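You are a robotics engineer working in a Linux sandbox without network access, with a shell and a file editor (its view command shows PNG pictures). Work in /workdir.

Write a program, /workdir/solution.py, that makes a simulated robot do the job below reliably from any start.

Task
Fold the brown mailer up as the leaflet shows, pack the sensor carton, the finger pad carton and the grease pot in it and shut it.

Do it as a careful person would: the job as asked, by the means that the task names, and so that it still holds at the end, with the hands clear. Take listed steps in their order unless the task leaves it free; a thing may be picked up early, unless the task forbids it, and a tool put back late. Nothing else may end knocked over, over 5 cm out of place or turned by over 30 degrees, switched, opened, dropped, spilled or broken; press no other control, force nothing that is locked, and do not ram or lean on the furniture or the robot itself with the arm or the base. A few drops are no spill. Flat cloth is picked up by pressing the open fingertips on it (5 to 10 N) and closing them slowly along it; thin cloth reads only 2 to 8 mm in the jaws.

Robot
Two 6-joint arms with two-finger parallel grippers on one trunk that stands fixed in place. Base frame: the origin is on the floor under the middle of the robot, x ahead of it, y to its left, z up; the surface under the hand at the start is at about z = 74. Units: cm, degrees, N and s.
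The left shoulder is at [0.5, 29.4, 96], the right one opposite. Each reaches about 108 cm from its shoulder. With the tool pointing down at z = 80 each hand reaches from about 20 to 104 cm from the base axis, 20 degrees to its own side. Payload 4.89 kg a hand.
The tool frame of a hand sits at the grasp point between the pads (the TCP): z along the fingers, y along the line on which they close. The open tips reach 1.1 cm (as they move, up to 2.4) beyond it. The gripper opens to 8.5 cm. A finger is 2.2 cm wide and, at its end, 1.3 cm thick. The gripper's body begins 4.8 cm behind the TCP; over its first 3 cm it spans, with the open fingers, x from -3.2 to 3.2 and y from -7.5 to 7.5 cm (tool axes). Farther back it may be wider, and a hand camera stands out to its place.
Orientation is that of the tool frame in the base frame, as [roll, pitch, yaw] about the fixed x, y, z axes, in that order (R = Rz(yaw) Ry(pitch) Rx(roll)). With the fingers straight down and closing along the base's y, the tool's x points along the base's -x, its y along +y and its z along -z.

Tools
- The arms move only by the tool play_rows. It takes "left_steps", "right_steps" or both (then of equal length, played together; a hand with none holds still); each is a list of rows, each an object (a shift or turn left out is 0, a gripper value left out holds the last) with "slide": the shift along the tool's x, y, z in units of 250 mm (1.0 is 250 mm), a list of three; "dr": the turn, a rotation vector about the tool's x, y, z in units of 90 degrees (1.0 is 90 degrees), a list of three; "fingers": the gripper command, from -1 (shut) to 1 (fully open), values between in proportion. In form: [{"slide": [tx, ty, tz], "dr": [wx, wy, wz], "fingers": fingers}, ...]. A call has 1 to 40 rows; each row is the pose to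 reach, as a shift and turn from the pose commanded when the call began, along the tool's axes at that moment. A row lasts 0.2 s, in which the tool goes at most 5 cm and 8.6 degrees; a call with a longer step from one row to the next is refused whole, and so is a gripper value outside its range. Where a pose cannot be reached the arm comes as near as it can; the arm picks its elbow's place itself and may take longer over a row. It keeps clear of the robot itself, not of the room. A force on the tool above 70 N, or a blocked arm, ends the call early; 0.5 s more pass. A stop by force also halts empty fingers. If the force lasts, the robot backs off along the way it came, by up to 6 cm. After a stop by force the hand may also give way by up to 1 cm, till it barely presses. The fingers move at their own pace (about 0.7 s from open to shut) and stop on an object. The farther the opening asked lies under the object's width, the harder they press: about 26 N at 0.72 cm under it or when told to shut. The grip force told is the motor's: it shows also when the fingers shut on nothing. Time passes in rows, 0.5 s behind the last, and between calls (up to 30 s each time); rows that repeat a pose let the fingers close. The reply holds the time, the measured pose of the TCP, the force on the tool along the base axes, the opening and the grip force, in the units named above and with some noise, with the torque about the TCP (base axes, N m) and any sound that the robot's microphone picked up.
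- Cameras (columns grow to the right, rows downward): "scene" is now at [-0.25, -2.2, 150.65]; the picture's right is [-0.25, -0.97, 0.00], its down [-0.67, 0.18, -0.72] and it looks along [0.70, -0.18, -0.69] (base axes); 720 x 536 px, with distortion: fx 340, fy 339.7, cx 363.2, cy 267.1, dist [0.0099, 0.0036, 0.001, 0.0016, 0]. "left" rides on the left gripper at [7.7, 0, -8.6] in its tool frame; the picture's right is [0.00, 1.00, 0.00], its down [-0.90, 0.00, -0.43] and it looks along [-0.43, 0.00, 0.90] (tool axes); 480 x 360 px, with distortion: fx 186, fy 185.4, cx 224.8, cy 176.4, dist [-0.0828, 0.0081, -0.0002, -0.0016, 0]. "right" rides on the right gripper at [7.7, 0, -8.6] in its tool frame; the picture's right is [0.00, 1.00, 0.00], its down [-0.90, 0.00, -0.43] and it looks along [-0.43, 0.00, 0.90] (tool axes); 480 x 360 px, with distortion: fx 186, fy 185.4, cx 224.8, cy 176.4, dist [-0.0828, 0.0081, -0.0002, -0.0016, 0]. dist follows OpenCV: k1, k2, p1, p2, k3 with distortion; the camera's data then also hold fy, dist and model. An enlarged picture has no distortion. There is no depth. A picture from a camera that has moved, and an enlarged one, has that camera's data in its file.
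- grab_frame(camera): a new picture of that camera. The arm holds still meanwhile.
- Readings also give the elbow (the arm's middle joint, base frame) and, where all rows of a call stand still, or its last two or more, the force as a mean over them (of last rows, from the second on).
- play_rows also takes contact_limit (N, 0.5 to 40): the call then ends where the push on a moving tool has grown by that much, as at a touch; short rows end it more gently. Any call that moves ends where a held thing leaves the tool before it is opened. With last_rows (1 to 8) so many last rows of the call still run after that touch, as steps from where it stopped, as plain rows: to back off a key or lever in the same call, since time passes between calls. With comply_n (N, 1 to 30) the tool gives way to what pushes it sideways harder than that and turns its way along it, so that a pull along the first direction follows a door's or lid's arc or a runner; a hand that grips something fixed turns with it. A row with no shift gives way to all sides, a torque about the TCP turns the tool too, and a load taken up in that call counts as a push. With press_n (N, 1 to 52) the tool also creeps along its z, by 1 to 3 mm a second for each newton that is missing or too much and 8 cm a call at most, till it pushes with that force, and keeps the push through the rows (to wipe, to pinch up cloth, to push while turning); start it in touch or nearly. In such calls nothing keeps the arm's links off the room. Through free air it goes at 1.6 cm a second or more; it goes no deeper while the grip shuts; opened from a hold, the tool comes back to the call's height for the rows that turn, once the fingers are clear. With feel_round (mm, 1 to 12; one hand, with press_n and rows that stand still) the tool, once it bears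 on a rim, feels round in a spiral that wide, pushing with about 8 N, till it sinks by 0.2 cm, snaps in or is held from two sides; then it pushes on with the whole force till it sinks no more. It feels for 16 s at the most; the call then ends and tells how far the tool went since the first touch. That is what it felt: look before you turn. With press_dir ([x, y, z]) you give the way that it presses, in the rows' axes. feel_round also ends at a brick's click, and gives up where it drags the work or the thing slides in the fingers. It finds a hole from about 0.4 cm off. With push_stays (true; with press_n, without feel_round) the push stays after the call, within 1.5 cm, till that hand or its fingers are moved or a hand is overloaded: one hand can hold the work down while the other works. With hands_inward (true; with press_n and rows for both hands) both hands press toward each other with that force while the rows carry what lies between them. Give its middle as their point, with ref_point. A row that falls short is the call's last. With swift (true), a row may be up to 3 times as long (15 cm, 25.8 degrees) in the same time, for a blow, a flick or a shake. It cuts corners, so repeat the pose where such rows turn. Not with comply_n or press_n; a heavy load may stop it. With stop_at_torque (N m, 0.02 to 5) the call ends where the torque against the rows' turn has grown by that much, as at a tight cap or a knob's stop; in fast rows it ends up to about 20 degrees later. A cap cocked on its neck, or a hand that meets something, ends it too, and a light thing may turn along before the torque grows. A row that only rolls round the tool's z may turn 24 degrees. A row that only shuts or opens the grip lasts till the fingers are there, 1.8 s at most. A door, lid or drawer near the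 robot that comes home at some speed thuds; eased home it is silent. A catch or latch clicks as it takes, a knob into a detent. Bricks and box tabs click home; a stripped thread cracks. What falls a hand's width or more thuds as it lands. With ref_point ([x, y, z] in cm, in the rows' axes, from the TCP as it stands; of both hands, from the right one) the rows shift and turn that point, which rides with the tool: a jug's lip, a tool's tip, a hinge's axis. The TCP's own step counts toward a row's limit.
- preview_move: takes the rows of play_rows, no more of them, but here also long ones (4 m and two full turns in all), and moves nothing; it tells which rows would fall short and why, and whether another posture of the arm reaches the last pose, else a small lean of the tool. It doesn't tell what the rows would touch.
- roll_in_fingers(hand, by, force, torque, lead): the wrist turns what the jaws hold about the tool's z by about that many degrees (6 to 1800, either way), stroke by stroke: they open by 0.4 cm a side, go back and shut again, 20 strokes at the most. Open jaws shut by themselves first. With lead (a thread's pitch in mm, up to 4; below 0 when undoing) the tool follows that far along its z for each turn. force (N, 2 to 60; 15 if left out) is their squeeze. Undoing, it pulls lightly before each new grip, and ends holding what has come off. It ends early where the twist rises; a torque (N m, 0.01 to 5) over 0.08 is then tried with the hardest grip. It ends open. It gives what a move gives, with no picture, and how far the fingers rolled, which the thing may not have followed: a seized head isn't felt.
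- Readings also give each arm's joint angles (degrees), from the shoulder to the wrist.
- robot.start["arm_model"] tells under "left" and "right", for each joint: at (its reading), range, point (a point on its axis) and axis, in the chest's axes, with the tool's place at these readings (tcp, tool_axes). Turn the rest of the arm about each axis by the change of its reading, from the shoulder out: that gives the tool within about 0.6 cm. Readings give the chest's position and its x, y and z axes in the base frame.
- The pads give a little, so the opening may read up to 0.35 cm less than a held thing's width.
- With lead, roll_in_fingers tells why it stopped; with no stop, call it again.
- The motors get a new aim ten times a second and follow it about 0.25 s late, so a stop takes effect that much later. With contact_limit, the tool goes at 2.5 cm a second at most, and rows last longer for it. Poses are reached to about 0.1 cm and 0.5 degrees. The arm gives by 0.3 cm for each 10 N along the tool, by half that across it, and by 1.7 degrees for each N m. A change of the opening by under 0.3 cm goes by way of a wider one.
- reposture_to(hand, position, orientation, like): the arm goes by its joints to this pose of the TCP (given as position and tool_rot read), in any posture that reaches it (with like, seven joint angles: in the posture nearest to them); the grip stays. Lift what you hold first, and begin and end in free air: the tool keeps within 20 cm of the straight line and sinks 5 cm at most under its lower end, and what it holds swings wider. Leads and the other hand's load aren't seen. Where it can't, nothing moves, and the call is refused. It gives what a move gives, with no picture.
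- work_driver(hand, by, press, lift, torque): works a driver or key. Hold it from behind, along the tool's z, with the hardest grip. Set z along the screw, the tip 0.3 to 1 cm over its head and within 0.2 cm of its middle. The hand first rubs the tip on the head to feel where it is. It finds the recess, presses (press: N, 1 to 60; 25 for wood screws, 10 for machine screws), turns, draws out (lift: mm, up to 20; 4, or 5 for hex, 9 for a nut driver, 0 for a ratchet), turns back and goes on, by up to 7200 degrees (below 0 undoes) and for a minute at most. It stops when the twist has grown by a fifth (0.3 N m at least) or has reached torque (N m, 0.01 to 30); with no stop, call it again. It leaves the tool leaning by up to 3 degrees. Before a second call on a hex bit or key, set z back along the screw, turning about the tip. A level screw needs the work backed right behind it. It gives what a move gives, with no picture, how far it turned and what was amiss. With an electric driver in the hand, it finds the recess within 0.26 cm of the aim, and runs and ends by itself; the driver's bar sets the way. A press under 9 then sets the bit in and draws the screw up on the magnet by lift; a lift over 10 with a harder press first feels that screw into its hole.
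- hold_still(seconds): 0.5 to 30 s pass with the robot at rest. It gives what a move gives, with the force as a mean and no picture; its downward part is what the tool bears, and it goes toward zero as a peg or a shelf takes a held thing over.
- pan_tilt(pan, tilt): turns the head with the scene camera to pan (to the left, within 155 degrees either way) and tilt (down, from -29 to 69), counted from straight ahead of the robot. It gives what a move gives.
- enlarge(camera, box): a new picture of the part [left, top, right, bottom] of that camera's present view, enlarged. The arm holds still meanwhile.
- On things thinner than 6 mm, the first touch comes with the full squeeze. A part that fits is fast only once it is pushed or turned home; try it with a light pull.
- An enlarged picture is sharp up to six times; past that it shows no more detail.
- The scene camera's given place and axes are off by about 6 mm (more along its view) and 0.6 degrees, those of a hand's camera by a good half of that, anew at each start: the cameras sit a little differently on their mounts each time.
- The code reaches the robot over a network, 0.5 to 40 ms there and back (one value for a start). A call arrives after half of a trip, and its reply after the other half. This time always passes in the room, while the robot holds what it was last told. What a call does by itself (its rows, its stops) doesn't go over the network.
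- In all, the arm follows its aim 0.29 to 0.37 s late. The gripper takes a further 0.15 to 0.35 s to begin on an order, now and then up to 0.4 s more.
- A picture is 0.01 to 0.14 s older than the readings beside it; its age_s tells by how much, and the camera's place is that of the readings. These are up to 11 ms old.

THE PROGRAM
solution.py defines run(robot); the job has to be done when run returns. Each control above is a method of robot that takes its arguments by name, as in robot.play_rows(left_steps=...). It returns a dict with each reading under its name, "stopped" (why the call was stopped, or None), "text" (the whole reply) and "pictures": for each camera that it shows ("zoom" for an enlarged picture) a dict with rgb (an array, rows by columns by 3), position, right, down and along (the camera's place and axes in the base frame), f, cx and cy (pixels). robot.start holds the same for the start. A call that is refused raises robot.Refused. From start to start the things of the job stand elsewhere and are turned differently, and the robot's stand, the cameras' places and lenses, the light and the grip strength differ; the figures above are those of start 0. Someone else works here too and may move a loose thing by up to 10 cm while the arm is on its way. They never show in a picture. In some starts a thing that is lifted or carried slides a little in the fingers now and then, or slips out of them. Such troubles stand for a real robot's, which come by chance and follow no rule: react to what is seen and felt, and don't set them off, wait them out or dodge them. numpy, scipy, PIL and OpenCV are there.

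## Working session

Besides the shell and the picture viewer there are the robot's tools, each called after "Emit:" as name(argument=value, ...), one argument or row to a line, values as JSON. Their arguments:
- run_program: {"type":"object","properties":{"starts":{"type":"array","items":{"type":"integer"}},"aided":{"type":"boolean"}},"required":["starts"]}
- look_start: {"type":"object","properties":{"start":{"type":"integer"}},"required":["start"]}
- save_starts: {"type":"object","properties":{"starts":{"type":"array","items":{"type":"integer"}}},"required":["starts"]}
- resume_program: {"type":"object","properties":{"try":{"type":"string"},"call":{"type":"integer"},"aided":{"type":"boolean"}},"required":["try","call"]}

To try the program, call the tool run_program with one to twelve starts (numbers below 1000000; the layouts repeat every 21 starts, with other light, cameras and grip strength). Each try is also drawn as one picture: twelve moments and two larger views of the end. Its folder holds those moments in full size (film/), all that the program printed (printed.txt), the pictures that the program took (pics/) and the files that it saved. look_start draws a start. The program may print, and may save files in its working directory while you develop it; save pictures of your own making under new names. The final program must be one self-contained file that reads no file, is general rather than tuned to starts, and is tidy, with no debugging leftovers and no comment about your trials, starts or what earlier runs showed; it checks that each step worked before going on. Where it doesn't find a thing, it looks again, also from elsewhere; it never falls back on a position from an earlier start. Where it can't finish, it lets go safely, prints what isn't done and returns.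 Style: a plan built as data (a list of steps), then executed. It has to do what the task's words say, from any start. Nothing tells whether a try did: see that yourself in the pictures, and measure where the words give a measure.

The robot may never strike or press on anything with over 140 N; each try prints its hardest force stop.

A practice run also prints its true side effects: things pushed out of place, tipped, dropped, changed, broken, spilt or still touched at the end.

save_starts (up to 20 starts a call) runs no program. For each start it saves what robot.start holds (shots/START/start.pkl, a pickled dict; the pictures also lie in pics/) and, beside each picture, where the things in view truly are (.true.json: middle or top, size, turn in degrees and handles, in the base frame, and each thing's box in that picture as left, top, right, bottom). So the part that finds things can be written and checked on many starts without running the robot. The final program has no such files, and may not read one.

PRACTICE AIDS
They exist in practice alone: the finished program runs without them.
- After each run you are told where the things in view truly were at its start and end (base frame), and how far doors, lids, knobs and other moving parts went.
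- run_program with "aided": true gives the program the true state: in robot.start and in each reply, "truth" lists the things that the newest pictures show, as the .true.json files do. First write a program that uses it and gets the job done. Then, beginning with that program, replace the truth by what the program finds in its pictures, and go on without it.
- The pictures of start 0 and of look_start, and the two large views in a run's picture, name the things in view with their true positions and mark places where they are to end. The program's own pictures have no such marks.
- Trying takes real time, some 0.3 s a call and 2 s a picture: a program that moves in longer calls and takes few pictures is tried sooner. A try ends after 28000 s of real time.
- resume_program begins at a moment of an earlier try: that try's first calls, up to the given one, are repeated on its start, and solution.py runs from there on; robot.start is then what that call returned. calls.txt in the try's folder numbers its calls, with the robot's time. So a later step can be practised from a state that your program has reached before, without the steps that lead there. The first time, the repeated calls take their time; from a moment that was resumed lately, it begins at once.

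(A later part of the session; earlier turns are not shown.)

```bash
cd /workdir; cat src/f_job.py
```

```text
# ----------------------------------------------------------------------------------------------------------- the job

TRIES = 3
GOOD_FIT = .68
WHOLE_MAILER = np.array([(u, v, z) for u in (-23, 23) for v, z in ((-13, 0), (24, 0), (12, 18))], float)


def cube(centre, half):
    return np.asarray(centre[:3]) + np.array(list(itertools.product((-half, half), (-half, half), (0, 3))))


def home(side, height):
    """A pose out of the way, from which the hand's camera looks over the table."""
    return tip_at([48, -50 * side, height + 28], attitude((-1, 0), 15))


class Job:
    """What is known of the mailer and the items, and the steps that change it."""

    def __init__(self, robot):
        self.rig = Rig(robot)
        self.frame = self.goal = self.table = None
        self.near, self.folds, self.packed = 1, {}, []

    # Moves in the mailer's frame

    def move(self, side, poses, speed=4.5, spin=8., hold=0):
        stopped = self.rig.move(side, [self.frame.place(pose) for pose in poses], speed, spin, hold)
        if stopped:
            raise Trouble(stopped)

    def travel(self, goals, height):
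        self.rig.travel({side: self.frame.place(pose) for side, pose in goals.items()}, self.frame.z + height)

    def force(self, side):
        return self.rig.force(side) @ self.frame.axes

    def hold_down(self, side, pose, height, force=42., preload=(0, 0, 0)):
        self.travel({side: pose.shifted(UP * 1.3)}, height)
        self.rig.hold_down(side, force, self.frame.axes @ preload)
        show(self, 'held')  #D

    def let_go(self):
        for side in NAMES:
            if self.rig.force(side)[2] > 8:
                self.rig.let_go(side)

    def stand_back(self, height=9.):
        self.let_go()
        self.travel({side: aside(side) for side in NAMES}, height)

    def go_home(self, *sides):
        self.rig.travel({side: home(side, TABLE_HEIGHT) for side in sides}, TABLE_HEIGHT + 22)

    # Looking

    def survey(self):
        """Finds the flat blank, the free part of the table and the items."""
        rig = self.rig
        views = [rig.view(camera, picture) for camera, picture in rig.lenses.items()]
        self.go_home(*NAMES)
        views += [rig.grab(name) for name in NAMES.values()]
        for bearing in (0, 40, -40, None):
            frame = search_mailer(views, {}, TABLE_HEIGHT)
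            fits = [fit_mailer([view], frame, {}) for view in views]
            if max(fit[2] for fit in fits) > .8:
                break
            if bearing is None:
                raise Trouble('the flat mailer is nowhere to be seen')
            views.append(rig.face([70 * cos(bearing), 70 * sin(bearing), TABLE_HEIGHT]))
        self.frame = max(fits, key=lambda fit: fit[2])[0]
        self.near = near_side(self.frame)
        rig.face([64, (self.frame.y - 22 * self.near) / 2, self.frame.z])
        views.append(rig.zoom('scene', cube(self.frame, 36)))
        top = map_table(views, self.frame)
        bare, region = top & ~footprint(self.frame, {}), distance_to(top) < 6
        sightings = {item: max((find_item(view, item, bare, self.frame.z, region) for view in views),
                               key=lambda sighting: sighting[0]) for item in ITEMS}
        self.table = Table(top, {item: frame for item, (fit, frame) in sightings.items() if fit > GOOD_FIT})
        self.goal = choose_work_frame(self.table, self.frame)
        note('survey', self.goal, {i.name[0]: round(s[0], 2) for i, s in sightings.items()})  #D
        show(self, 'survey')  #D

    def find_mailer(self, loose=(), camera='scene'):
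        """Measures where the mailer is, and the angles of some creases; searches round about if it has been moved."""
        view = self.rig.zoom(camera, self.frame.point(WHOLE_MAILER))
        frame, folds, support = fit_mailer([view], self.frame, self.folds, loose)
        if support < .6:
            wide = self.rig.zoom('scene', cube(self.frame, 36))
            start = search_mailer([wide], self.folds, self.frame.z, self.frame)
            frame, folds, support = max(fit_mailer([wide], start, self.folds, loose), (frame, folds, support),
                                        key=lambda fit: fit[2])
        if support < .4:
            raise Trouble('the mailer does not look as it should')
        self.frame, self.folds = frame, folds
        show(self, f'found {support:.2f} ' + ' '.join(f'{n}:{folds[n]:.0f}' for n in loose))  #D

    def expect(self, angles, tolerance=15.):
        """Checks by sight that creases stand at their angles."""
        self.folds.update(angles)
        self.find_mailer(list(angles))
        for name, angle in angles.items():
            if abs(self.folds[name] - angle) > tolerance:
                note('EXPECT', name, angle, self.folds[name])  #D

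    def calibrate(self):
        """Works out how the cameras really sit, from several views of the flat blank."""
        near, views = self.near, []
        self.travel({-near: aside(-near).shifted([-near * 12, 0, 6])}, 20)
        for u, v, z, camera in ((2, 6, 22, (near, 0)), (12, 2, 14, FRONT), (4, 6, 22, (-near, -.2))):
            self.travel({near: tip_at([near * u, v, z], attitude(camera))}, 14)
            self.rig.wait(.5)
            views.append(self.rig.grab(NAMES[near]))
        self.stand_back()
        views += [self.rig.grab(NAMES[-near]), self.rig.zoom('scene', self.frame.point(WHOLE_MAILER))]
        cameras, faces = list(self.rig.mounts), mailer_faces({})

        def model(values):
            trial = Frame(*values[:2], self.frame.z, values[2])
            return [trial.point(face) for face in faces], dict(zip(cameras, values[3:].reshape(-1, 6)))

        spread = np.concatenate([[2, 2, 5], *(np.full(6, .8 if camera == 'scene' else .4) for camera in cameras)])
        values, support = fit_outline(views, [view.tone for view in views], model,
                                      [self.frame.x, self.frame.y, self.frame.yaw, *np.zeros(18)], spread,
                                      (2., 1.5, 1., .6, .4, .3, .2, .2))
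        if support < .7:
            raise Trouble('the views of the blank do not agree')
        self.frame, self.rig.mounts = Frame(*values[:2], self.frame.z, values[2]), model(values)[1]
        show(self, f'calibrated {support:.2f} {np.round(values[3:], 2)}')  #D

    def sight(self, item, camera, centre, radius):
        """Looks for an item round a place, and notes where it is if it is seen."""
        view = self.rig.zoom(camera, cube(centre, radius + 4))
        bare = self.table.bare & (self.table.room > 2) & (distance_to(footprint(self.frame, self.folds)) > 2)
        region = (np.linalg.norm(GRID - centre[:2], axis=2) < radius) & (self.table.inside > -3)
        fit, frame = find_item(view, item, bare, self.frame.z, region)
        sighted(self, item, camera, fit, frame)  #D
        if fit > GOOD_FIT:
            self.table.items[item] = frame
        return fit > GOOD_FIT

    def look_for(self, item):
        """Finds an item with the head's camera, or else with a hand's, from one place after another."""
        last = self.table.items.get(item)
        if last and self.sight(item, 'scene', last, 13) or self.sight(item, 'scene', self.frame, 50):
            return
        spots = [self.frame.point([u, v, 0]) for u in (0, -30, 30, -52, 52) for v in (0, 22)]
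        for spot in ([last.origin] if last else []) + [spot for spot in spots if on_grid(self.table.inside, [spot]) > -6]:
            side = min(NAMES, key=lambda each: np.linalg.norm(spot - arm_base(each)))
            inward = unit((arm_base(side) - spot) * (1, 1, 0))
            pose = tip_at(spot + inward * 14 + UP * 26, attitude(inward, 20))
            if reachable(side, [pose]) and self.table.headroom(hand_balls(pose), self.frame.z) > 0:
                self.go_home(-side)
                self.rig.travel({side: pose}, self.frame.z + 26)
                if self.sight(item, NAMES[side], spot, 24):
                    return
        raise Trouble(f'the {item.name} is nowhere to be seen')

    # Handling the items

    def obstacles(self, item=None):
        """Balls that stand for the mailer and for the items but one."""
        card = self.frame.point(np.vstack(mailer_faces(self.folds)))
        balls = [[*point, .1] for point in card[card[:, 2] > self.frame.z + 1]] + [[0, 0, 0, 0]]
        for other, frame in self.table.items.items():
            if other != item:
                balls += [[*frame.point([u * (other.width / 2 - 1.1), v * (other.length / 2 - 1.1), 1.1]), 1.2]
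                          for u in (-1, 1) for v in (-1, 0, 1)]
        return np.array(balls)

    def pick(self, item, upright=False):
        """Takes an item in the fingers; gives the hand, or None if it cannot be taken upright as asked."""
        rig, side = self.rig, None
        for _ in range(2 * TRIES):
            if side is None or not self.sight(item, NAMES[side], self.table.items[item], 12):
                self.look_for(item)
                side = None
            grasp = choose_grasp(item, self.table.items[item], self.table, self.obstacles(item), upright)
            if grasp is None:
                return None
            arrived = side == grasp[0] and np.linalg.norm(rig.aims[side].p - grasp[1].backed(10).p) < 3
            side, pose = grasp
            if not arrived:
                self.go_home(-side)
                rig.travel({side: pose.backed(10)._replace(opening=8.5)}, self.frame.z + 19)
                continue
            rig.move(side, [pose.backed(10), pose.backed(3.2)], 3., hold=1)
            if not rig.move(side, [pose], .5, contact_limit=6.):
                rig.move(side, [pose._replace(opening=0.)], hold=6)
                show(self, f'gripped {rig.pose(side).opening:.2f}')  #D
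                if rig.pose(side).opening > item.width - .6:
                    return side
            rig.move(side, [rig.aims[side]._replace(opening=pose.opening)], hold=4)
            rig.move(side, [pose.backed(10)._replace(opening=pose.opening)], 3., hold=2)
        raise Trouble(f'the {item.name} could not be gripped')

    def carry(self, side, item, poses):
        """Carries the held item through poses and sets it down at the last; gives whether it stayed in the fingers."""
        rig = self.rig
        poses = [pose._replace(opening=0.) for pose in poses]
        held = not rig.move(side, [*poses[:-1], poses[-1].shifted(UP * 2.8)], 3.5, hold=1)
        held = held and rig.pose(side).opening > item.width - .6
        if held:
            rig.move(side, [poses[-1]], .4, hold=1, contact_limit=4.)
            show(self, f'set down {rig.pose(side).opening:.2f} {rig.aims[side].p[2] - poses[-1].p[2]:.2f}')  #D
        else:
            note('SLIP', item.name)  #D
        opening = max(rig.pose(side).opening, item.width) + .8
        rig.move(side, [rig.aims[side]._replace(opening=opening)], hold=5)
        rig.move(side, [rig.aims[side].raised(self.frame.z + 11)], 3., hold=1)
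        return held

    def park(self, item, taken):
        """Sets an item down away from the taken cells, where it can be picked up with an upright hand."""
        side = self.pick(item)
        if side is None:
            raise Trouble(f'the {item.name} is out of reach')
        start, frame = self.rig.aims[side], self.table.items[item]
        shift = np.append(choose_parking(item, self.table, side, taken) - frame[:2], 0)
        for spin in (0, 30, -30, 60, -60, 90, -90):
            R = turn(UP, spin)
            end = Pose(frame.origin + shift + R @ (start.p - frame.origin), R @ start.R, 0.)
            way = self.clear_way(side, start, end, 4.)
            if way:
                self.table.items[item] = Frame(*frame.origin + shift, frame.yaw + spin)
                self.carry(side, item, way)
                return
        self.carry(side, item, [start])
        raise Trouble(f'there is no way to move the {item.name}')

    def clear_way(self, side, start, end, lift, detours=()):
        """The lowest way for a hand with an item that keeps clear of the mailer, or None."""
        card = self.obstacles()
        card = card[card[:, 3] < 1]
        for height, via in [(lift, [])] + [(lift, [pose]) for pose in detours] + [(19., [])]:
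            corners = [pose.shifted(UP * height) for pose in (start, *via, end)]
            way = corners[:1] + [pose for a, b in zip(corners, corners[1:]) for pose in crossing(side, a, b)]
            rows = stepped(way[0], way[1:], 3.)
            if reachable(side, rows + [end], .3) and all(
                    gap(np.vstack([hand_balls(row), [*row.tip + UP * 2.6, 3.4]]), card) > 0 for row in rows):
                return way + [end]
        return None

    def arrange(self):
        """Clears the items out of the way and slides the blank to where it will be folded."""
        rig = self.rig
        for _ in range(4 * TRIES):
            there = math.dist(self.frame[:2], self.goal[:2]) < 1.2 and abs(wrap(self.frame.yaw - self.goal.yaw)) < 3
            path, side, pose = ([self.frame], None, None) if there else choose_slide(self.table, self.frame, self.goal)
            taken = distance_to(footprint(self.goal, {})) < 4.5
            taken |= np.any([footprint(frame, {}) for frame in path], 0)
            in_the_way = [item for item, frame in self.table.items.items() if on_grid(distance_to(taken), [frame]) < 4]
            if in_the_way:
                self.park(in_the_way[0], taken)
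            elif there:
                return
            else:
                self.go_home(-side)
                self.travel({side: pose.raised(14)}, 20)
                planned = self.frame
                self.find_mailer(camera=NAMES[side])
                if math.dist(planned[:2], self.frame[:2]) < 2.5 and abs(wrap(planned.yaw - self.frame.yaw)) < 5:
                    self.move(side, [pose.shifted(UP * 1.2)], 3., hold=1)
                    rig.touch(side)
                    note('table', round(rig.pose(side).tip[2] - CARD + rig.force(side)[2] / 30, 2))  #D
                    options = rig.pressing(side, 30.)
                    rig.move(side, [rig.aims[side]], hold=3, **options)
                    depth = rig.aims[side].p[2] - self.frame.place(pose).p[2]
                    way = [frame.place(pose).shifted(UP * depth) for frame in path]
                    rig.move(side, way, 1.5, 6., hold=1, **options)
                    rig.let_go(side)
                    self.frame = self.goal
                    show(self, 'slid')  #D
                    self.move(side, [pose.raised(20)], hold=2)
                    self.find_mailer(camera=NAMES[side])
        raise Trouble('the blank does not stay where it can be folded')

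    # Folding

    def lift_flap(self, side, hinge, out, length, finger, drift=(0, 0)):
        """Creases a flat flap by friction on its edge, gets under it and lifts it to 50 degrees.

        finger gives the hand's pose for a point of contact. The result gives the pose for any angle of the flap.
        """
< truncated lines 286-305 >
...ce + self.force(side) @ level / 30
            pivot = hinge + level * edge
            arc = [finger(pivot + spoke(out, angle) * (length - bite) - UP * .03)
                   for angle in (0, 0, 1.5, 3.5, 6, 9, 13, 18, 24, 30, 36, 42)]
            self.move(side, arc, hold=2)
            show(self, f'42 {edge:.2f}')  #D
            self.move(side, [arc[-1].shifted(level * 1.2 - UP * .8), beyond(edge + .7, 1.), beyond(edge + .5, .1)], 1., hold=1)
            self.move(side, [under(angle) for angle in (0, 8, 13, 18, 24, 30, 36, 43, 50)], hold=3)
            show(self, '50')  #D
            if self.force(side) @ level > 1.:
                return under
        raise Trouble('a flap did not lift')

    def raise_back_wall(self):
        """Lifts the lid by its tuck flap, then folds the back wall far over, since its crease springs back."""
        side = self.near

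        def finger(point):
            return pushing(point, (0, 1, 0), attitude(FRONT))

        def tuck(wall, lid, opening=0.):
            return over_ridge(side, 1., wall, lid, -1.4, 0., opening)

        def lid(wall, angle, opening=0.):
            return over_ridge(side, 1., wall, angle, 1.5, 90. - angle, opening)

        self.travel({side: finger(np.array([side, 26., 2.]))}, 12)
        self.hold_down(-side, standing(-side * 4.5, -3, attitude(FRONT, 35, [-side * .7, -1])), 9, preload=(0, -4, 0))
        under = self.lift_flap(side, (side, 20.25), (0, 1), 4.85, finger)
        self.move(side, [under(angle) for angle in [*range(58, 135, 8), 135]], .8, hold=3)
        astride = tuck(0, 0, 5.).shifted([0, .5, 0])
        self.move(side, [under(110), under(85), under(60), under(60).raised(7), astride.raised(7)], 1.8, hold=1)
        self.rig.sync(side)
        self.move(side, [astride], 1.8, hold=1)
        self.move(side, [tuck(0, 0, 3.).shifted([0, .3, 0]), tuck(0, 0)], hold=4)
        show(self, 'pinched')  #D
        self.move(side, [tuck(angle, angle + min(14, angle)) for angle in range(0, 81, 8)], 1.8, hold=1)
        self.move(side, [tuck(80, 94, .9)], hold=2)
        self.move(side, [lid(90, 90, .9)], .8, hold=1)
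        self.move(side, [lid(90, 90)], hold=3)
        show(self, 'on lid')  #D
        self.move(side, [lid(*angles) for angles in ((95, 85), (105, 80), (120, 78), (135, 80), (148, 84), (157, 87),
                                                     (165, 89))], .8, hold=2)
        self.rig.wait(8)
        show(self, 'over')  #D
        self.move(side, [lid(*angles) for angles in ((150, 85), (130, 77), (112, 70), (98, 64))], 1.2)
        self.move(side, [lid(98, 64, 4.)], hold=3)
        self.move(side, [lid(98, 64, 4.).backed(8)], 1.5)
        self.let_go()
        self.travel({side: aside(side)}, 22)
        self.stand_back()
        self.expect({'back wall': 88, 'lid': -38, 'tuck flap': 20})

    def raise_front_wall(self):
        side = self.near

        def finger(point):
            return pushing(point, (0, -1, 0), attitude(FRONT))

        self.travel({side: finger(np.array([side * 2.6, -11.2, 2.])).shifted([side * 5, 0, 0])}, 9)
        self.hold_down(-side, standing(-side * 3.5, 2.7, attitude(FRONT, 33, [-side, -.15])), 9, preload=(0, 4, 0))
        under = self.lift_flap(side, (side * 2.6, -5.1), FRONT, 5.2, finger, (side * 4, 0))
        self.move(side, [under(angle) for angle in [*range(58, 157, 8), 157]], .8, hold=3)
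        self.rig.wait(7)
        show(self, 'over')  #D
        self.move(side, [under(angle) for angle in (150, 130, 110, 90, 70)] + [under(70).raised(8)], 1.5)
        self.stand_back()
        self.expect({'front wall': 88})

    def fold_ears(self, end):
        """Bends both ears at one end far inward, so that they spring back to square."""
        side = end * self.near
        self.hold_down(-side, flap_holder(-side), 8)
        for wall in (1, -1):
            sweep, back = ear_sweep(side, wall), behind_ear(side, wall, 125)
            self.travel({side: sweep[0]}, 8)
            self.move(side, sweep[1:], 1.2, hold=2)
            self.rig.wait(4)
            show(self, 'ear over')  #D
            self.move(side, [behind_ear(side, wall, 145), back, back.raised(7.5)], 1.2, hold=2)
        self.stand_back()
        self.expect({f'{NAMES[side]} front ear': 90, f'{NAMES[side]} back ear': 90})

    def roll_side_wall(self, end):
        """Raises a side wall, rolls its inner half over the ears and presses it down till its tab clicks home."""
        side, rig = end * self.near, self.rig
        out, upright = (side, 0), attitude(FRONT)

        def finger(point):
            return outer_pad(side, point, 5, 5.)

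        def pinch(outer, inner, along=5.6, opening=0., up=.35):
            point = np.array([side * 9.08, -.5, CARD / 2]) + along * spoke(out, outer) + up * spoke(out, inner)
            return outer_pad(side, point, 90 - inner, opening)

        self.hold_down(-side, standing(-side * 4.7, -1.3, attitude(FRONT, 15)), 8, preload=(side * 4, 0, 0))
        self.travel({side: finger(np.array([side * 20.6, -2.5, 2.]))}, 9)
        self.lift_flap(side, (side * 14.52, -2.5), out, 5.33, finger)
        self.move(side, [pinch(0, 58, 5.7, 5, 3.6), pinch(0, 66, 5.7, 4, 2.8)], .8, hold=1)
        self.move(side, [pinch(0, 66, 5.6, 3, 1.8)] + [pinch(0, 66, 5.5, opening, 1.2) for opening in (2, 1, 0)], .8, hold=4)
        show(self, 'pinched')  #D
        self.move(side, [pinch(*angles) for angles in ((15, 72), (30, 82), (45, 90), (60, 96), (75, 101), (86, 104))], .8, hold=2)
        rig.wait(5)
        show(self, 'up')  #D
        self.move(side, [pinch(outer, 106) for outer in (72, 58, 44)], .8, hold=1)
        touched = None
        for along in np.arange(5.4, 3.7, -.2):
            self.move(side, [pinch(44, 106, along)], .5, hold=2)
            push, at = self.force(side) @ spoke(out, 44), self.frame.local(rig.pose(side).p) @ spoke(out, 44)
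            if touched is None and push > 4:
                touched = at
            if push > 35 or touched is not None and touched - at > .6:
                break
        rig.wait(4)
        show(self, f'compressed {along:.1f}')  #D
        self.move(side, [pinch(47, 106, 5.2), pinch(47, 106, 5.2, 3)], .5, hold=3)
        self.move(side, [pinch(47, 106, 5.2, 3, 7)], 2., hold=1)
        show(self, 'off')  #D
        self.move(side, [astride_wall(side, 3.4, 45, 4.5, 9).raised(11), astride_wall(side, 3.4, 45, 4.5, 9)], 2.5, hold=1)
        self.move(side, [astride_wall(side, 3.4, 45, 4.5)], .8, hold=2)
        show(self, 'V')  #D
        rig.clicks = 0
        for stage in ((3.2, 30, 4.3), (3., 15, 4.), (2.4, 0, 3.3), (2.1, 0, 2.2), (2., 0, 1.2)):
            self.move(side, [astride_wall(side, *stage)], .6, 5., hold=1)
            show(self, f'astride {stage[2]}')  #D
        self.move(side, [tip_at([side * 8.94, 1, 1.9], upright, .3)], .6, hold=3)
        self.move(side, [tip_at([side * 8.94, 1, 1.5], upright, .3)], .15, hold=2)
        show(self, f'down clicks {rig.clicks}')  #D
        self.move(side, [tip_at([side * 8.94, 1, 1.7], upright, 3.)], .6, hold=4)
        self.move(side, [tip_at([side * 8.94, 1, 9], upright, 3.)], 2.)
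        self.stand_back()
        self.folds.update({f'{NAMES[side]} wall top': 90, f'{NAMES[side]} inner wall': 90})
        self.expect({f'{NAMES[side]} outer wall': 90})

    # Packing

    def pack(self, item, u, lane=None):
        """Puts an item on the mailer's floor at u, then spreads the fingers beside it to clear a lane for the next."""
        rig = self.rig
        for _ in range(2 * TRIES):
            side = self.pick(item, upright=True)
            if side is None:
                self.park(item, distance_to(footprint(self.frame, self.folds)) < 4)
                continue
            start = rig.aims[side]
            rise = start.p[2] - self.frame.z + CARD + .05
            end, before = (self.frame.place(Pose(np.array([u, v, rise]), attitude(FRONT), 0.)) for v in (.4, -10))
            corner = math.copysign(22, self.frame.local(start.p)[0] or 1)
            way = self.clear_way(side, start, before, 6.6, [self.frame.place(Pose(np.array([corner, -8, rise]), attitude(FRONT), 0.))])
            if way is None:
                self.carry(side, item, [start])
                raise Trouble(f'there is no way to carry the {item.name}')
            self.table.items[item] = Frame(*self.frame.point([u, .4, 0]), self.frame.yaw)
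            self.carry(side, item, way[:-1] + [before.shifted(UP * 6.6), end.shifted(UP * 6.6), end])
            self.travel({side: tip_at([0, 1, 14], attitude(FRONT), 8.5)}, 11)
            if not self.sight(item, NAMES[side], self.frame, 12):
                self.look_for(item)
            there = self.frame.local(self.table.items[item].origin)
            show(self, f'packed {np.round(there, 1)}')  #D
            if abs(there[0] - u) < 1.5 and abs(there[1] - .4) < 1.3:
                break
        else:
            raise Trouble(f'the {item.name} does not stay in the mailer')
        if lane:
            entry, low, high = lane
            self.move(side, [tip_at([entry, there[1], 9], attitude(FRONT))], hold=4)
            self.move(side, [tip_at([entry, there[1], 3.2], attitude(FRONT))], 2.5, hold=1)
            if rig.move(side, [self.frame.place(tip_at([entry, there[1], .45], attitude(FRONT)))], .5, contact_limit=4.):
                note('LANE BLOCKED')  #D
            spread = [tip_at([entry + ((low + high) / 2 - entry) * part, there[1], .45], attitude(FRONT),
                             (high - low - 2.6) * part) for part in np.linspace(0, 1, 7)]
            self.move(side, spread, hold=4)
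            show(self, 'spread')  #D
            narrow = spread[-1]._replace(opening=spread[-1].opening - 1).shifted(UP * .3)
            self.move(side, [narrow], hold=2)
            self.move(side, [narrow.raised(9), tip_at([0, 1, 14], attitude(FRONT), 8.5)], 3., hold=2)
            self.sight(item, NAMES[side], self.frame, 9)
        self.stand_back(14)
        self.find_mailer()

    # Shutting

    def hold_rim(self):
        self.hold_down(-self.near, rim_holder(-self.near), 9, 22.)

    def hand_over(self, side):
        """This hand takes the upright lid from the other one."""
        self.move(side, [on_lid(side, 3.).backed(8).shifted([side * 6, 0, 0]), on_lid(side, 3.).backed(7.5), on_lid(side, 3.)], 2., hold=1)
        self.move(side, [on_lid(side)], hold=4)
        self.move(-side, [on_lid(-side, 3.)], hold=3)
        self.move(-side, [on_lid(-side, 3.).backed(7.5), on_lid(-side).backed(8).shifted([-side * 10, 0, 0])], 2.)
        show(self, 'handed')  #D

    def bend_wing(self, side):
        first = behind_wing(side, 0)
        self.rig.move(side, [self.rig.aims[side].raised(self.frame.z + 10)], 3.)
        self.move(side, [first.shifted([side * du, dv, dz]) for du, dv, dz in ((5, -3, 2), (3.5, 1, 0), (0, 1, 0))], 3., hold=1)
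        self.move(side, [behind_wing(side, angle) for angle in [*range(0, 136, 15), 152]], .8, hold=1)
        self.rig.wait(8)
        show(self, 'wing over')  #D
        self.move(side, [behind_wing(side, angle) for angle in (135, 115, 95, 75)]
                  + [behind_wing(side, 75).shifted([side * 6, -2, 2])], 1.5, hold=1)

    def fold_lid_flaps(self):
        """Holds the lid upright with one hand while the other bends a wing, then bends the tuck flap."""
        side = self.near
        self.find_mailer(['lid', 'tuck flap'])
        lid, tuck = self.folds['back wall'] + self.folds['lid'], self.folds['tuck flap']
        self.hold_rim()
        self.travel({side: on_tuck(side, lid, tuck, 7., 6.5)}, 20)
        self.move(side, [on_tuck(side, lid, tuck, 7.)], 1.5, hold=1)
        self.move(side, [on_tuck(side, lid, tuck, opening) for opening in (5, 3, 1.5, 0)], hold=3)
        show(self, 'pinched')  #D
        self.move(side, [on_tuck(side, lid + (90 - lid) * k / 6, tuck * (1 - k / 6)) for k in range(1, 7)], 1.5, hold=1)
        self.move(side, [on_tuck(side, 90, 0, .9)], hold=2)
        self.move(side, [on_lid(side, .9)], .8, 5., hold=1)
        self.move(side, [on_lid(side)], hold=3)
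        show(self, 'on lid')  #D
        self.let_go()
        for each in (-side, side):
            self.bend_wing(each)
            self.hand_over(each)
        self.hold_rim()
        self.move(side, [on_lid(side, .9)], hold=2)
        self.move(side, [on_tuck(side, 90, 0, .9, 1.8)], .8, 5., hold=1)
        self.move(side, [on_tuck(side, 90, 0, 0., 1.8)], hold=3)
        self.move(side, [on_tuck(side, 90 - 5 * k, 12 * k, 0., 1.8) for k in range(1, 11)], 1.5, hold=1)
        self.rig.wait(6)
        show(self, 'tuck over')  #D
        self.move(side, [on_tuck(side, 40 + 6 * k, 120 - 10 * k, 0., 1.8) for k in range(1, 6)], 1.5, hold=1)
        self.move(side, [on_tuck(side, 70, 70, 4., 1.8)], hold=3)
        self.move(side, [on_tuck(side, 70, 70, 4., 8.)], 1.5, hold=1)
        self.travel({side: aside(side)}, 22)
        self.folds.update({'left lid wing': 90, 'right lid wing': 90})
        self.expect({'lid': -22, 'tuck flap': 64})

    def shut_lid(self):
        """Swings the lid down, squeezes the tuck flap so that it passes inside the front wall, and presses the lid home."""
        side, lid = self.near, self.folds['back wall'] + self.folds['lid']
        self.travel({side: behind_lid(side, lid, 1.2, -5, 8.4).shifted([0, 1.5, 0])}, 22)
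        self.move(side, [behind_lid(side, angle, np.interp(angle, [60, 110], [1.2, 3.]), -5, 8.4)
                         for angle in np.linspace(lid, 110, 7)], 1.5, hold=1)
        self.move(side, [behind_lid(side, 125, 3., -12, 8.4), behind_lid(side, 143, 3., -20, 8.4)], 1., hold=1)
        show(self, '143')  #D
        self.move(side, [behind_lid(side, 143, 3., -20, opening) for opening in (7.5, 6.5, 5.7, 5.2)], hold=3)
        for lid, tuck, down in ((143, 64, 3.2), (143, 80, 2.9), (143, 98, 2.6), (144, 116, 2.3), (152, 116, 2.2), (160, 114, 1.9)):
            self.move(side, [across_corner(side, lid, tuck, 3., down)], .4, 4., hold=2)
            show(self, f'vee {lid} {tuck}')  #D
        self.move(side, [behind_lid(side, 163, 3., 20, 4.5)], .4, 4., hold=2)
        for lid, lean in ((168, 5), (175, -8), (180, -10)):
            self.move(side, [behind_lid(side, lid, 2.5, lean, 4.5)], .5, 5., hold=2)
            show(self, f'down {lid}')  #D
        self.rig.wait(8)
        self.rig.let_go(side)
        self.stand_back(12)
        self.folds['tuck flap'] = 90
        self.expect({'lid': 90})

    def withdraw(self):
        """Opens the fingers where they hold something, and takes both hands up and away."""
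        rig = self.rig
        for side in NAMES:
            rig.sync(side)
            if rig.reading[f'{NAMES[side]}_finger_force'] > 3 and rig.pose(side).opening > .1:
                rig.move(side, [rig.aims[side]._replace(opening=min(rig.pose(side).opening + 1.5, 8.5))], hold=4)
            if rig.aims[side].tip[2] < TABLE_HEIGHT + 18:
                rig.move(side, [rig.aims[side].backed(5)], 1.)
        self.go_home(*NAMES)
```

```bash
cd /workdir; sed -n 280,310p src/f_job.py; ls runs | tail -3
```

```text
    def lift_flap(self, side, hinge, out, length, finger, drift=(0, 0)):
        """Creases a flat flap by friction on its edge, gets under it and lifts it to 50 degrees.

        finger gives the hand's pose for a point of contact. The result gives the pose for any angle of the flap.
        """
        hinge, level = np.array([*hinge, 0.]), spoke(out, 0)

        def beyond(distance, height):
            return finger(hinge + level * (length + distance) + UP * height)

        def under(angle):
            centre = pivot + np.array([*drift, 0]) * np.clip((angle - 70) / 50, 0, 1)
            point = centre + spoke(out, angle) * (length - (angle > 90))
            sink = np.interp(angle, [45, 90], [.7, 1]) if angle <= 90 else np.interp(angle, [90, 180], [0, .15])
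            return finger(np.append(point[:2], max(.1, point[2] - sink)))

        for bite in (.35, .47, .6):
            self.move(side, [beyond(.8, .5)], 1.5, hold=2)
            self.rig.sync(side)
            self.move(side, [beyond(.5, -.03)], .3)
            for distance in np.arange(-.25, -1.3, -.2):
                self.move(side, [beyond(distance, -.03)], .3, hold=2)
                if self.force(side) @ level > 3:
                    break
            edge = distance + self.force(side) @ level / 30
            pivot = hinge + level * edge
            arc = [finger(pivot + spoke(out, angle) * (length - bite) - UP * .03)
                   for angle in (0, 0, 1.5, 3.5, 6, 9, 13, 18, 24, 30, 36, 42)]
            self.move(side, arc, hold=2)
            show(self, f'42 {edge:.2f}')  #D
030_start10
031_start10
032_start10
```

Emit:
run_program(
  starts=[10],
  aided=true,
)

```text
start 10: the program ran to its end; ended at 82 s after 44 calls; force stops 0; side effects: none; picture: runs/035_start10/film.png
truly, at the start (base frame, cm): brown mailer middle [66.2, -15.5, 74.1], turned -122.0 degrees; sensor carton middle [94.8, -1.0, 75.1], turned -81.0 degrees; brown mailer inside top [66.5, -15.7, 74.2], turned -122.0 degrees; finger pad carton middle [87.6, 19.1, 75.0], turned 163.0 degrees; grease pot middle [69.8, -39.6, 75.2], turned -21.0 degrees; brown mailer right inner wall middle [57.0, -30.2, 74.1], turned to -0.0 degrees (shut 90.0, open 0.0); brown mailer right wall top middle [58.5, -27.8, 74.1], turned to -0.0 degrees (shut 90.0, open 0.0); brown mailer right outer wall middle [60.0, -25.4, 74.1], turned to -0.0 degrees (shut 90.0, open 0.0); brown mailer right back ear middle [66.7, -28.9, 74.1], turned to 0.0 degrees (shut 90.0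, open 0.0); brown mailer right front ear middle [53.9, -20.9, 74.1], turned to -0.0 degrees (shut 90.0, open 0.0); brown mailer right lid wing middle [73.9, -32.3, 74.1], turned to 0.0 degrees (shut 90.0, open 0.0); brown mailer back wall middle [72.7, -19.6, 74.1], turned to -0.0 degrees (shut 90.0, open 0.0); brown mailer front wall middle [59.7, -11.4, 74.1], turned to 0.0 degrees (shut 90.0, open 0.0); brown mailer lid middle [79.1, -23.6, 74.1], turned to -0.0 degrees (shut 90.0, open 0.0); brown mailer left front ear middle [65.6, -2.2, 74.1], turned to -0.0 degrees (shut 90.0, open 0.0); brown mailer tuck flap middle [85.3, -27.5, 74.1], turned to -0.0 degrees (shut 90.0, open 0.0)
truly, at the end (base frame, cm): brown mailer middle [58.1, -22.5, 74.1], turned -107.0 degrees; sensor carton middle [94.8, -1.0, 75.1], turned -81.0 degrees; brown mailer inside top [58.5, -22.6, 74.2], turned -107.0 degrees; finger pad carton middle [87.6, 19.1, 75.0], turned 163.0 degrees; grease pot middle [67.1, -50.1, 75.2], turned -21.0 degrees; brown mailer right inner wall middle [53.1, -39.1, 74.2], turned to -0.2 degrees (shut 90.0, open 0.0); brown mailer right wall top middle [53.9, -36.5, 74.1], turned to 1.2 degrees (shut 90.0, open 0.0); brown mailer right outer wall middle [54.7, -33.7, 74.1], turned to -0.0 degrees (shut 90.0, open 0.0); brown mailer right front ear middle [47.7, -31.0, 74.1], turned to 0.6 degrees (shut 90.0, open 0.0); shallow arm cover middle [66.5, 59.4, 76.3], turned -135.0 degrees; brown mailer right back ear middle [62.2, -35.3, 74.1], turned to 0.2 degrees (shut 90.0, open 0.0); brown mailer right lid wing middle [70.0, -36.7, 74.1], turned to 0.1 degrees (shut 90.0, open 0.0); brown mailer front wall middle [50.7, -20.3, 74.1], turned to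 0.3 degrees (shut 90.0, open 0.0); brown mailer back wall middle [65.5, -24.7, 74.1], turned to -0.0 degrees (shut 90.0, open 0.0); masking tape middle [74.5, -69.8, 75.2], turned -135.0 degrees
truly, parts that move: brown mailer right inner wall turns from 90 (shut) to 0 (open) degrees: -0 at the start, -0.2 to -0 on the way, -0.2 at the end; brown mailer right wall top turns from 90 (shut) to 0 (open) degrees: -0 at the start, -0 to 1.2 on the way, 1.2 at the end; brown mailer right outer wall turns from 90 (shut) to 0 (open) degrees: -0 at the start, -0.1 to -0 on the way, -0 at the end; brown mailer right back ear turns from 90 (shut) to 0 (open) degrees: 0 at the start, 0 to 0.2 on the way, 0.2 at the end; brown mailer right front ear turns from 90 (shut) to 0 (open) degrees: -0 at the start, -0 to 0.6 on the way, 0.6 at the end; brown mailer right lid wing turns from 90 (shut) to 0 (open) degrees: 0 at the start, 0 to 0.1 on the way, 0.1 at the end; brown mailer back wall turns from 90 (shut) to 0 (open) degrees: -0 at the start, -0 to 0.1 on the way, -0 at the end; brown mailer front wall turns from 90 (shut) to 0 (open) degrees: 0 at the start, 0 to 0.3 on the way, 0.3 at the end
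The mailer is folded, packed and shut.
```

```bash
cd /workdir; cat runs/035_start10/log.txt; ls runs/035_start10 | head -40 | tr '\n' ' '
```

```text
== 0 find the mailer and the items at call 0
survey (58.0 -23.0 -105.0) {'s': np.float64(0.95), 'f': np.float64(0.87), 'g': np.float64(0.97)}
#6 9s survey e[-0.50 0.03 -0.5]
== 1 slide the blank to where both hands reach it at call 6
#7 sight g scene 0.92 (68.6 -39.4 -4.8) e[-1.18 0.23 0]
#10 sight g right 0.95 (69.8 -40.1 -5.1) e[-0.05 -0.51 0]
#13 25s gripped 3.97
#15 30s set down 3.97 0.00
#20 39s found 0.99  e[-0.09 -0.45 -0.5]
   stop: stopped in row 13 (right hand): the force on the tool changed by as much as was asked; the commanded pose now 
table 74.07
   stop: stopped in row 5 (right hand): the held thing left the tool; the commanded pose is now the measured one
#26 53s slid e[-0.49 -0.03 -1.7]
#28 55s found 0.99  e[-0.06 -0.50 -0.6]
== 2 check the cameras against the blank at call 28
#41 74s calibrated 1.00 [ 0.56  0.63 -0.3   0.74 -0.41 -0.25  0.5   0.13  0.29  0.09 -0.02  0.53
 -0.22  0.   -0.29 -0.14  0.17 -0.07] e[0.02 -0.00 -0.2]
#44 82s end
calls.txt film film.png log.txt pics printed.txt solution.py state_1.pkl state_2.pkl view_000_left.pkl view_000_right.pkl view_000_scene.pkl view_002_right.pkl view_003_left.pkl view_005_scene.pkl view_006_scene.pkl view_007_scene.pkl view_010_right.pkl view_020_right.pkl view_028_right.pkl view_032_right.pkl view_035_right.pkl view_038_right.pkl view_040_left.pkl view_041_scene.pkl 
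```

```bash
cd /workdir; ./build
```

```text
1649 lines
```

Emit:
run_program(
  starts=[10,2],
  aided=true,
)

```text
start 10: the program ran to its end; ended at 598 s after 266 calls; force stops 0; side effects: none; picture: runs/036_start10/film.png
truly, at the start (base frame, cm): brown mailer middle [66.2, -15.5, 74.1], turned -122.0 degrees; sensor carton middle [94.8, -1.0, 75.1], turned -81.0 degrees; brown mailer inside top [66.5, -15.7, 74.2], turned -122.0 degrees; finger pad carton middle [87.6, 19.1, 75.0], turned 163.0 degrees; grease pot middle [69.8, -39.6, 75.2], turned -21.0 degrees; brown mailer right inner wall middle [57.0, -30.2, 74.1], turned to -0.0 degrees (shut 90.0, open 0.0); brown mailer right wall top middle [58.5, -27.8, 74.1], turned to -0.0 degrees (shut 90.0, open 0.0); brown mailer right outer wall middle [60.0, -25.4, 74.1], turned to -0.0 degrees (shut 90.0, open 0.0); brown mailer right back ear middle [66.7, -28.9, 74.1], turned to 0.0 degrees (shut 90.0, open 0.0); brown mailer right front ear middle [53.9, -20.9, 74.1], turned to -0.0 degrees (shut 90.0, open 0.0); brown mailer right lid wing middle [73.9, -32.3, 74.1], turned to 0.0 degrees (shut 90.0, open 0.0); brown mailer back wall middle [72.7, -19.6, 74.1], turned to -0.0 degrees (shut 90.0, open 0.0); brown mailer front wall middle [59.7, -11.4, 74.1], turned to 0.0 degrees (shut 90.0, open 0.0); brown mailer lid middle [79.1, -23.6, 74.1], turned to -0.0 degrees (shut 90.0, open 0.0); brown mailer left front ear middle [65.6, -2.2, 74.1], turned to -0.0 degrees (shut 90.0, open 0.0); brown mailer tuck flap middle [85.3, -27.5, 74.1], turned to -0.0 degrees (shut 90.0, open 0.0)
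truly, at the end (base frame, cm): brown mailer middle [57.6, -22.4, 74.1], turned -104.0 degrees; sensor carton middle [56.4, -28.1, 75.3], turned -112.0 degrees; brown mailer inside top [57.9, -22.5, 74.2], turned -104.0 degrees; finger pad carton middle [87.6, 19.1, 75.0], turned 163.0 degrees; grease pot middle [67.1, -50.2, 75.2], turned -21.0 degrees; brown mailer right lid wing middle [63.7, -34.5, 83.0], turned to 0.1 degrees (shut 90.0, open 0.0); brown mailer right wall top middle [55.3, -31.0, 79.3], turned to 88.5 degrees (shut 90.0, open 0.0); brown mailer right outer wall middle [55.3, -31.2, 76.7], turned to 89.4 degrees (shut 90.0, open 0.0); brown mailer right front ear middle [52.4, -30.2, 76.7], turned to 89.4 degrees (shut 90.0, open 0.0); brown mailer right inner wall middle [55.4, -30.7, 76.8], turned to 90.7 degrees (shut 90.0, open 0.0); brown mailer right back ear middle [58.3, -31.7, 76.7], turned to 89.4 degrees (shut 90.0, open 0.0); shallow arm cover middle [66.5, 59.4, 76.3], turned -135.0 degrees; brown mailer tuck flap middle [70.4, -25.7, 88.5], turned to 22.0 degrees (shut 90.0, open 0.0); brown mailer lid middle [66.2, -24.6, 82.9], turned to -40.7 degrees (shut 90.0, open 0.0); brown mailer front wall middle [52.4, -21.1, 76.7], turned to 86.0 degrees (shut 90.0, open 0.0); brown mailer back wall middle [62.7, -23.7, 76.7], turned to 86.4 degrees (shut 90.0, open 0.0)
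truly, parts that move: brown mailer right inner wall turns from 90 (shut) to 0 (open) degrees: -0 at the start, -48.7 to 105.6 on the way, 90.7 at the end; brown mailer right wall top turns from 90 (shut) to 0 (open) degrees: -0 at the start, -0 to 108.1 on the way, 88.5 at the end; brown mailer right outer wall turns from 90 (shut) to 0 (open) degrees: -0 at the start, -0.3 to 90.6 on the way, 89.4 at the end; brown mailer right back ear turns from 90 (shut) to 0 (open) degrees: 0 at the start, -42.6 to 163.5 on the way, 89.4 at the end; brown mailer right front ear turns from 90 (shut) to 0 (open) degrees: -0 at the start, -64.3 to 163.7 on the way, 89.4 at the end; brown mailer right lid wing turns from 90 (shut) to 0 (open) degrees: 0 at the start, 0 to 0.1 on the way, 0.1 at the end; brown mailer back wall turns from 90 (shut) to 0 (open) degrees: -0 at the start, -0 to 162.4 on the way, 86.4 at the end; brown mailer front wall turns from 90 (shut) to 0 (open) degrees: 0 at the start, 0 to 158.9 on the way, 86 at the end
Could not pack the finger pad carton: the finger pad carton could not be gripped.
Not done: pack the finger pad carton; pack the grease pot; fold the lid's wings and tuck flap; shut the lid

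start 2: the program ran to its end; ended at 67 s after 30 calls; force stops 1, the hardest at 70 N; side effects: none; picture: runs/036_start2/film.png
truly, at the start (base frame, cm): brown mailer middle [55.7, 56.0, 74.1], turned -136.0 degrees; sensor carton middle [47.3, 74.8, 75.1], turned 6.0 degrees; brown mailer inside top [55.9, 55.7, 74.2], turned -136.0 degrees; finger pad carton middle [59.7, 80.1, 75.0], turned 99.0 degrees; grease pot middle [47.0, 13.1, 75.2], turned -55.0 degrees; shallow arm cover middle [0.0, 99.0, 76.3], turned -90.0 degrees
truly, at the end (base frame, cm): brown mailer middle [54.9, 54.1, 74.1], turned -136.0 degrees; sensor carton middle [47.3, 74.8, 75.1], turned 6.0 degrees; brown mailer inside top [55.2, 53.8, 74.2], turned -136.0 degrees; finger pad carton middle [59.7, 80.1, 75.0], turned 99.0 degrees; grease pot middle [75.7, 7.6, 75.2], turned -55.0 degrees; brown mailer right outer wall middle [46.5, 46.0, 74.1], turned to -0.0 degrees (shut 90.0, open 0.0); brown mailer right front ear middle [41.8, 51.8, 74.1], turned to 0.7 degrees (shut 90.0, open 0.0); brown mailer right wall top middle [44.5, 44.0, 74.1], turned to 1.3 degrees (shut 90.0, open 0.0); brown mailer right inner wall middle [42.5, 42.1, 74.2], turned to -0.1 degrees (shut 90.0, open 0.0); brown mailer front wall middle [49.6, 59.6, 74.1], turned to 0.4 degrees (shut 90.0, open 0.0); brown mailer right back ear middle [52.3, 41.0, 74.1], turned to 0.2 degrees (shut 90.0, open 0.0); brown mailer back wall middle [60.3, 48.6, 74.1], turned to 0.0 degrees (shut 90.0, open 0.0); brown mailer right lid wing middle [58.4, 36.0, 74.1], turned to 0.3 degrees (shut 90.0, open 0.0); brown mailer lid middle [65.6, 43.1, 74.1], turned to 0.0 degrees (shut 90.0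, open 0.0); brown mailer left front ear middle [57.6, 67.2, 74.1], turned to -0.0 degrees (shut 90.0, open 0.0); brown mailer left outer wall middle [63.3, 62.3, 74.1], turned to -0.0 degrees (shut 90.0, open 0.0)
truly, parts that move: brown mailer right outer wall turns from 90 (shut) to 0 (open) degrees: -0 at the start, -0 to -0 on the way, -0 at the end; brown mailer right wall top turns from 90 (shut) to 0 (open) degrees: -0 at the start, -0 to 1.3 on the way, 1.3 at the end; brown mailer right front ear turns from 90 (shut) to 0 (open) degrees: -0 at the start, -0 to 0.7 on the way, 0.7 at the end; brown mailer right inner wall turns from 90 (shut) to 0 (open) degrees: -0 at the start, -0.1 to -0 on the way, -0.1 at the end; brown mailer right back ear turns from 90 (shut) to 0 (open) degrees: 0 at the start, 0 to 0.2 on the way, 0.2 at the end; brown mailer front wall turns from 90 (shut) to 0 (open) degrees: 0 at the start, 0 to 0.4 on the way, 0.4 at the end; brown mailer back wall turns from 90 (shut) to 0 (open) degrees: -0 at the start, -0 to 0.1 on the way, 0 at the end; brown mailer right lid wing turns from 90 (shut) to 0 (open) degrees: 0 at the start, 0 to 0.3 on the way, 0.3 at the end
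Could not slide the blank to where both hands reach it: the mailer does not look as it should.
Not done: slide the blank to where both hands reach it; check the cameras against the blank; raise the back wall; raise the front wall; fold the near ears in; fold the far ears in; roll the far side wall in; roll the near side wall in; pack the sensor carton; pack the finger pad carton; pack the grease pot; fold the lid's wings and tuck flap; shut the lid
```

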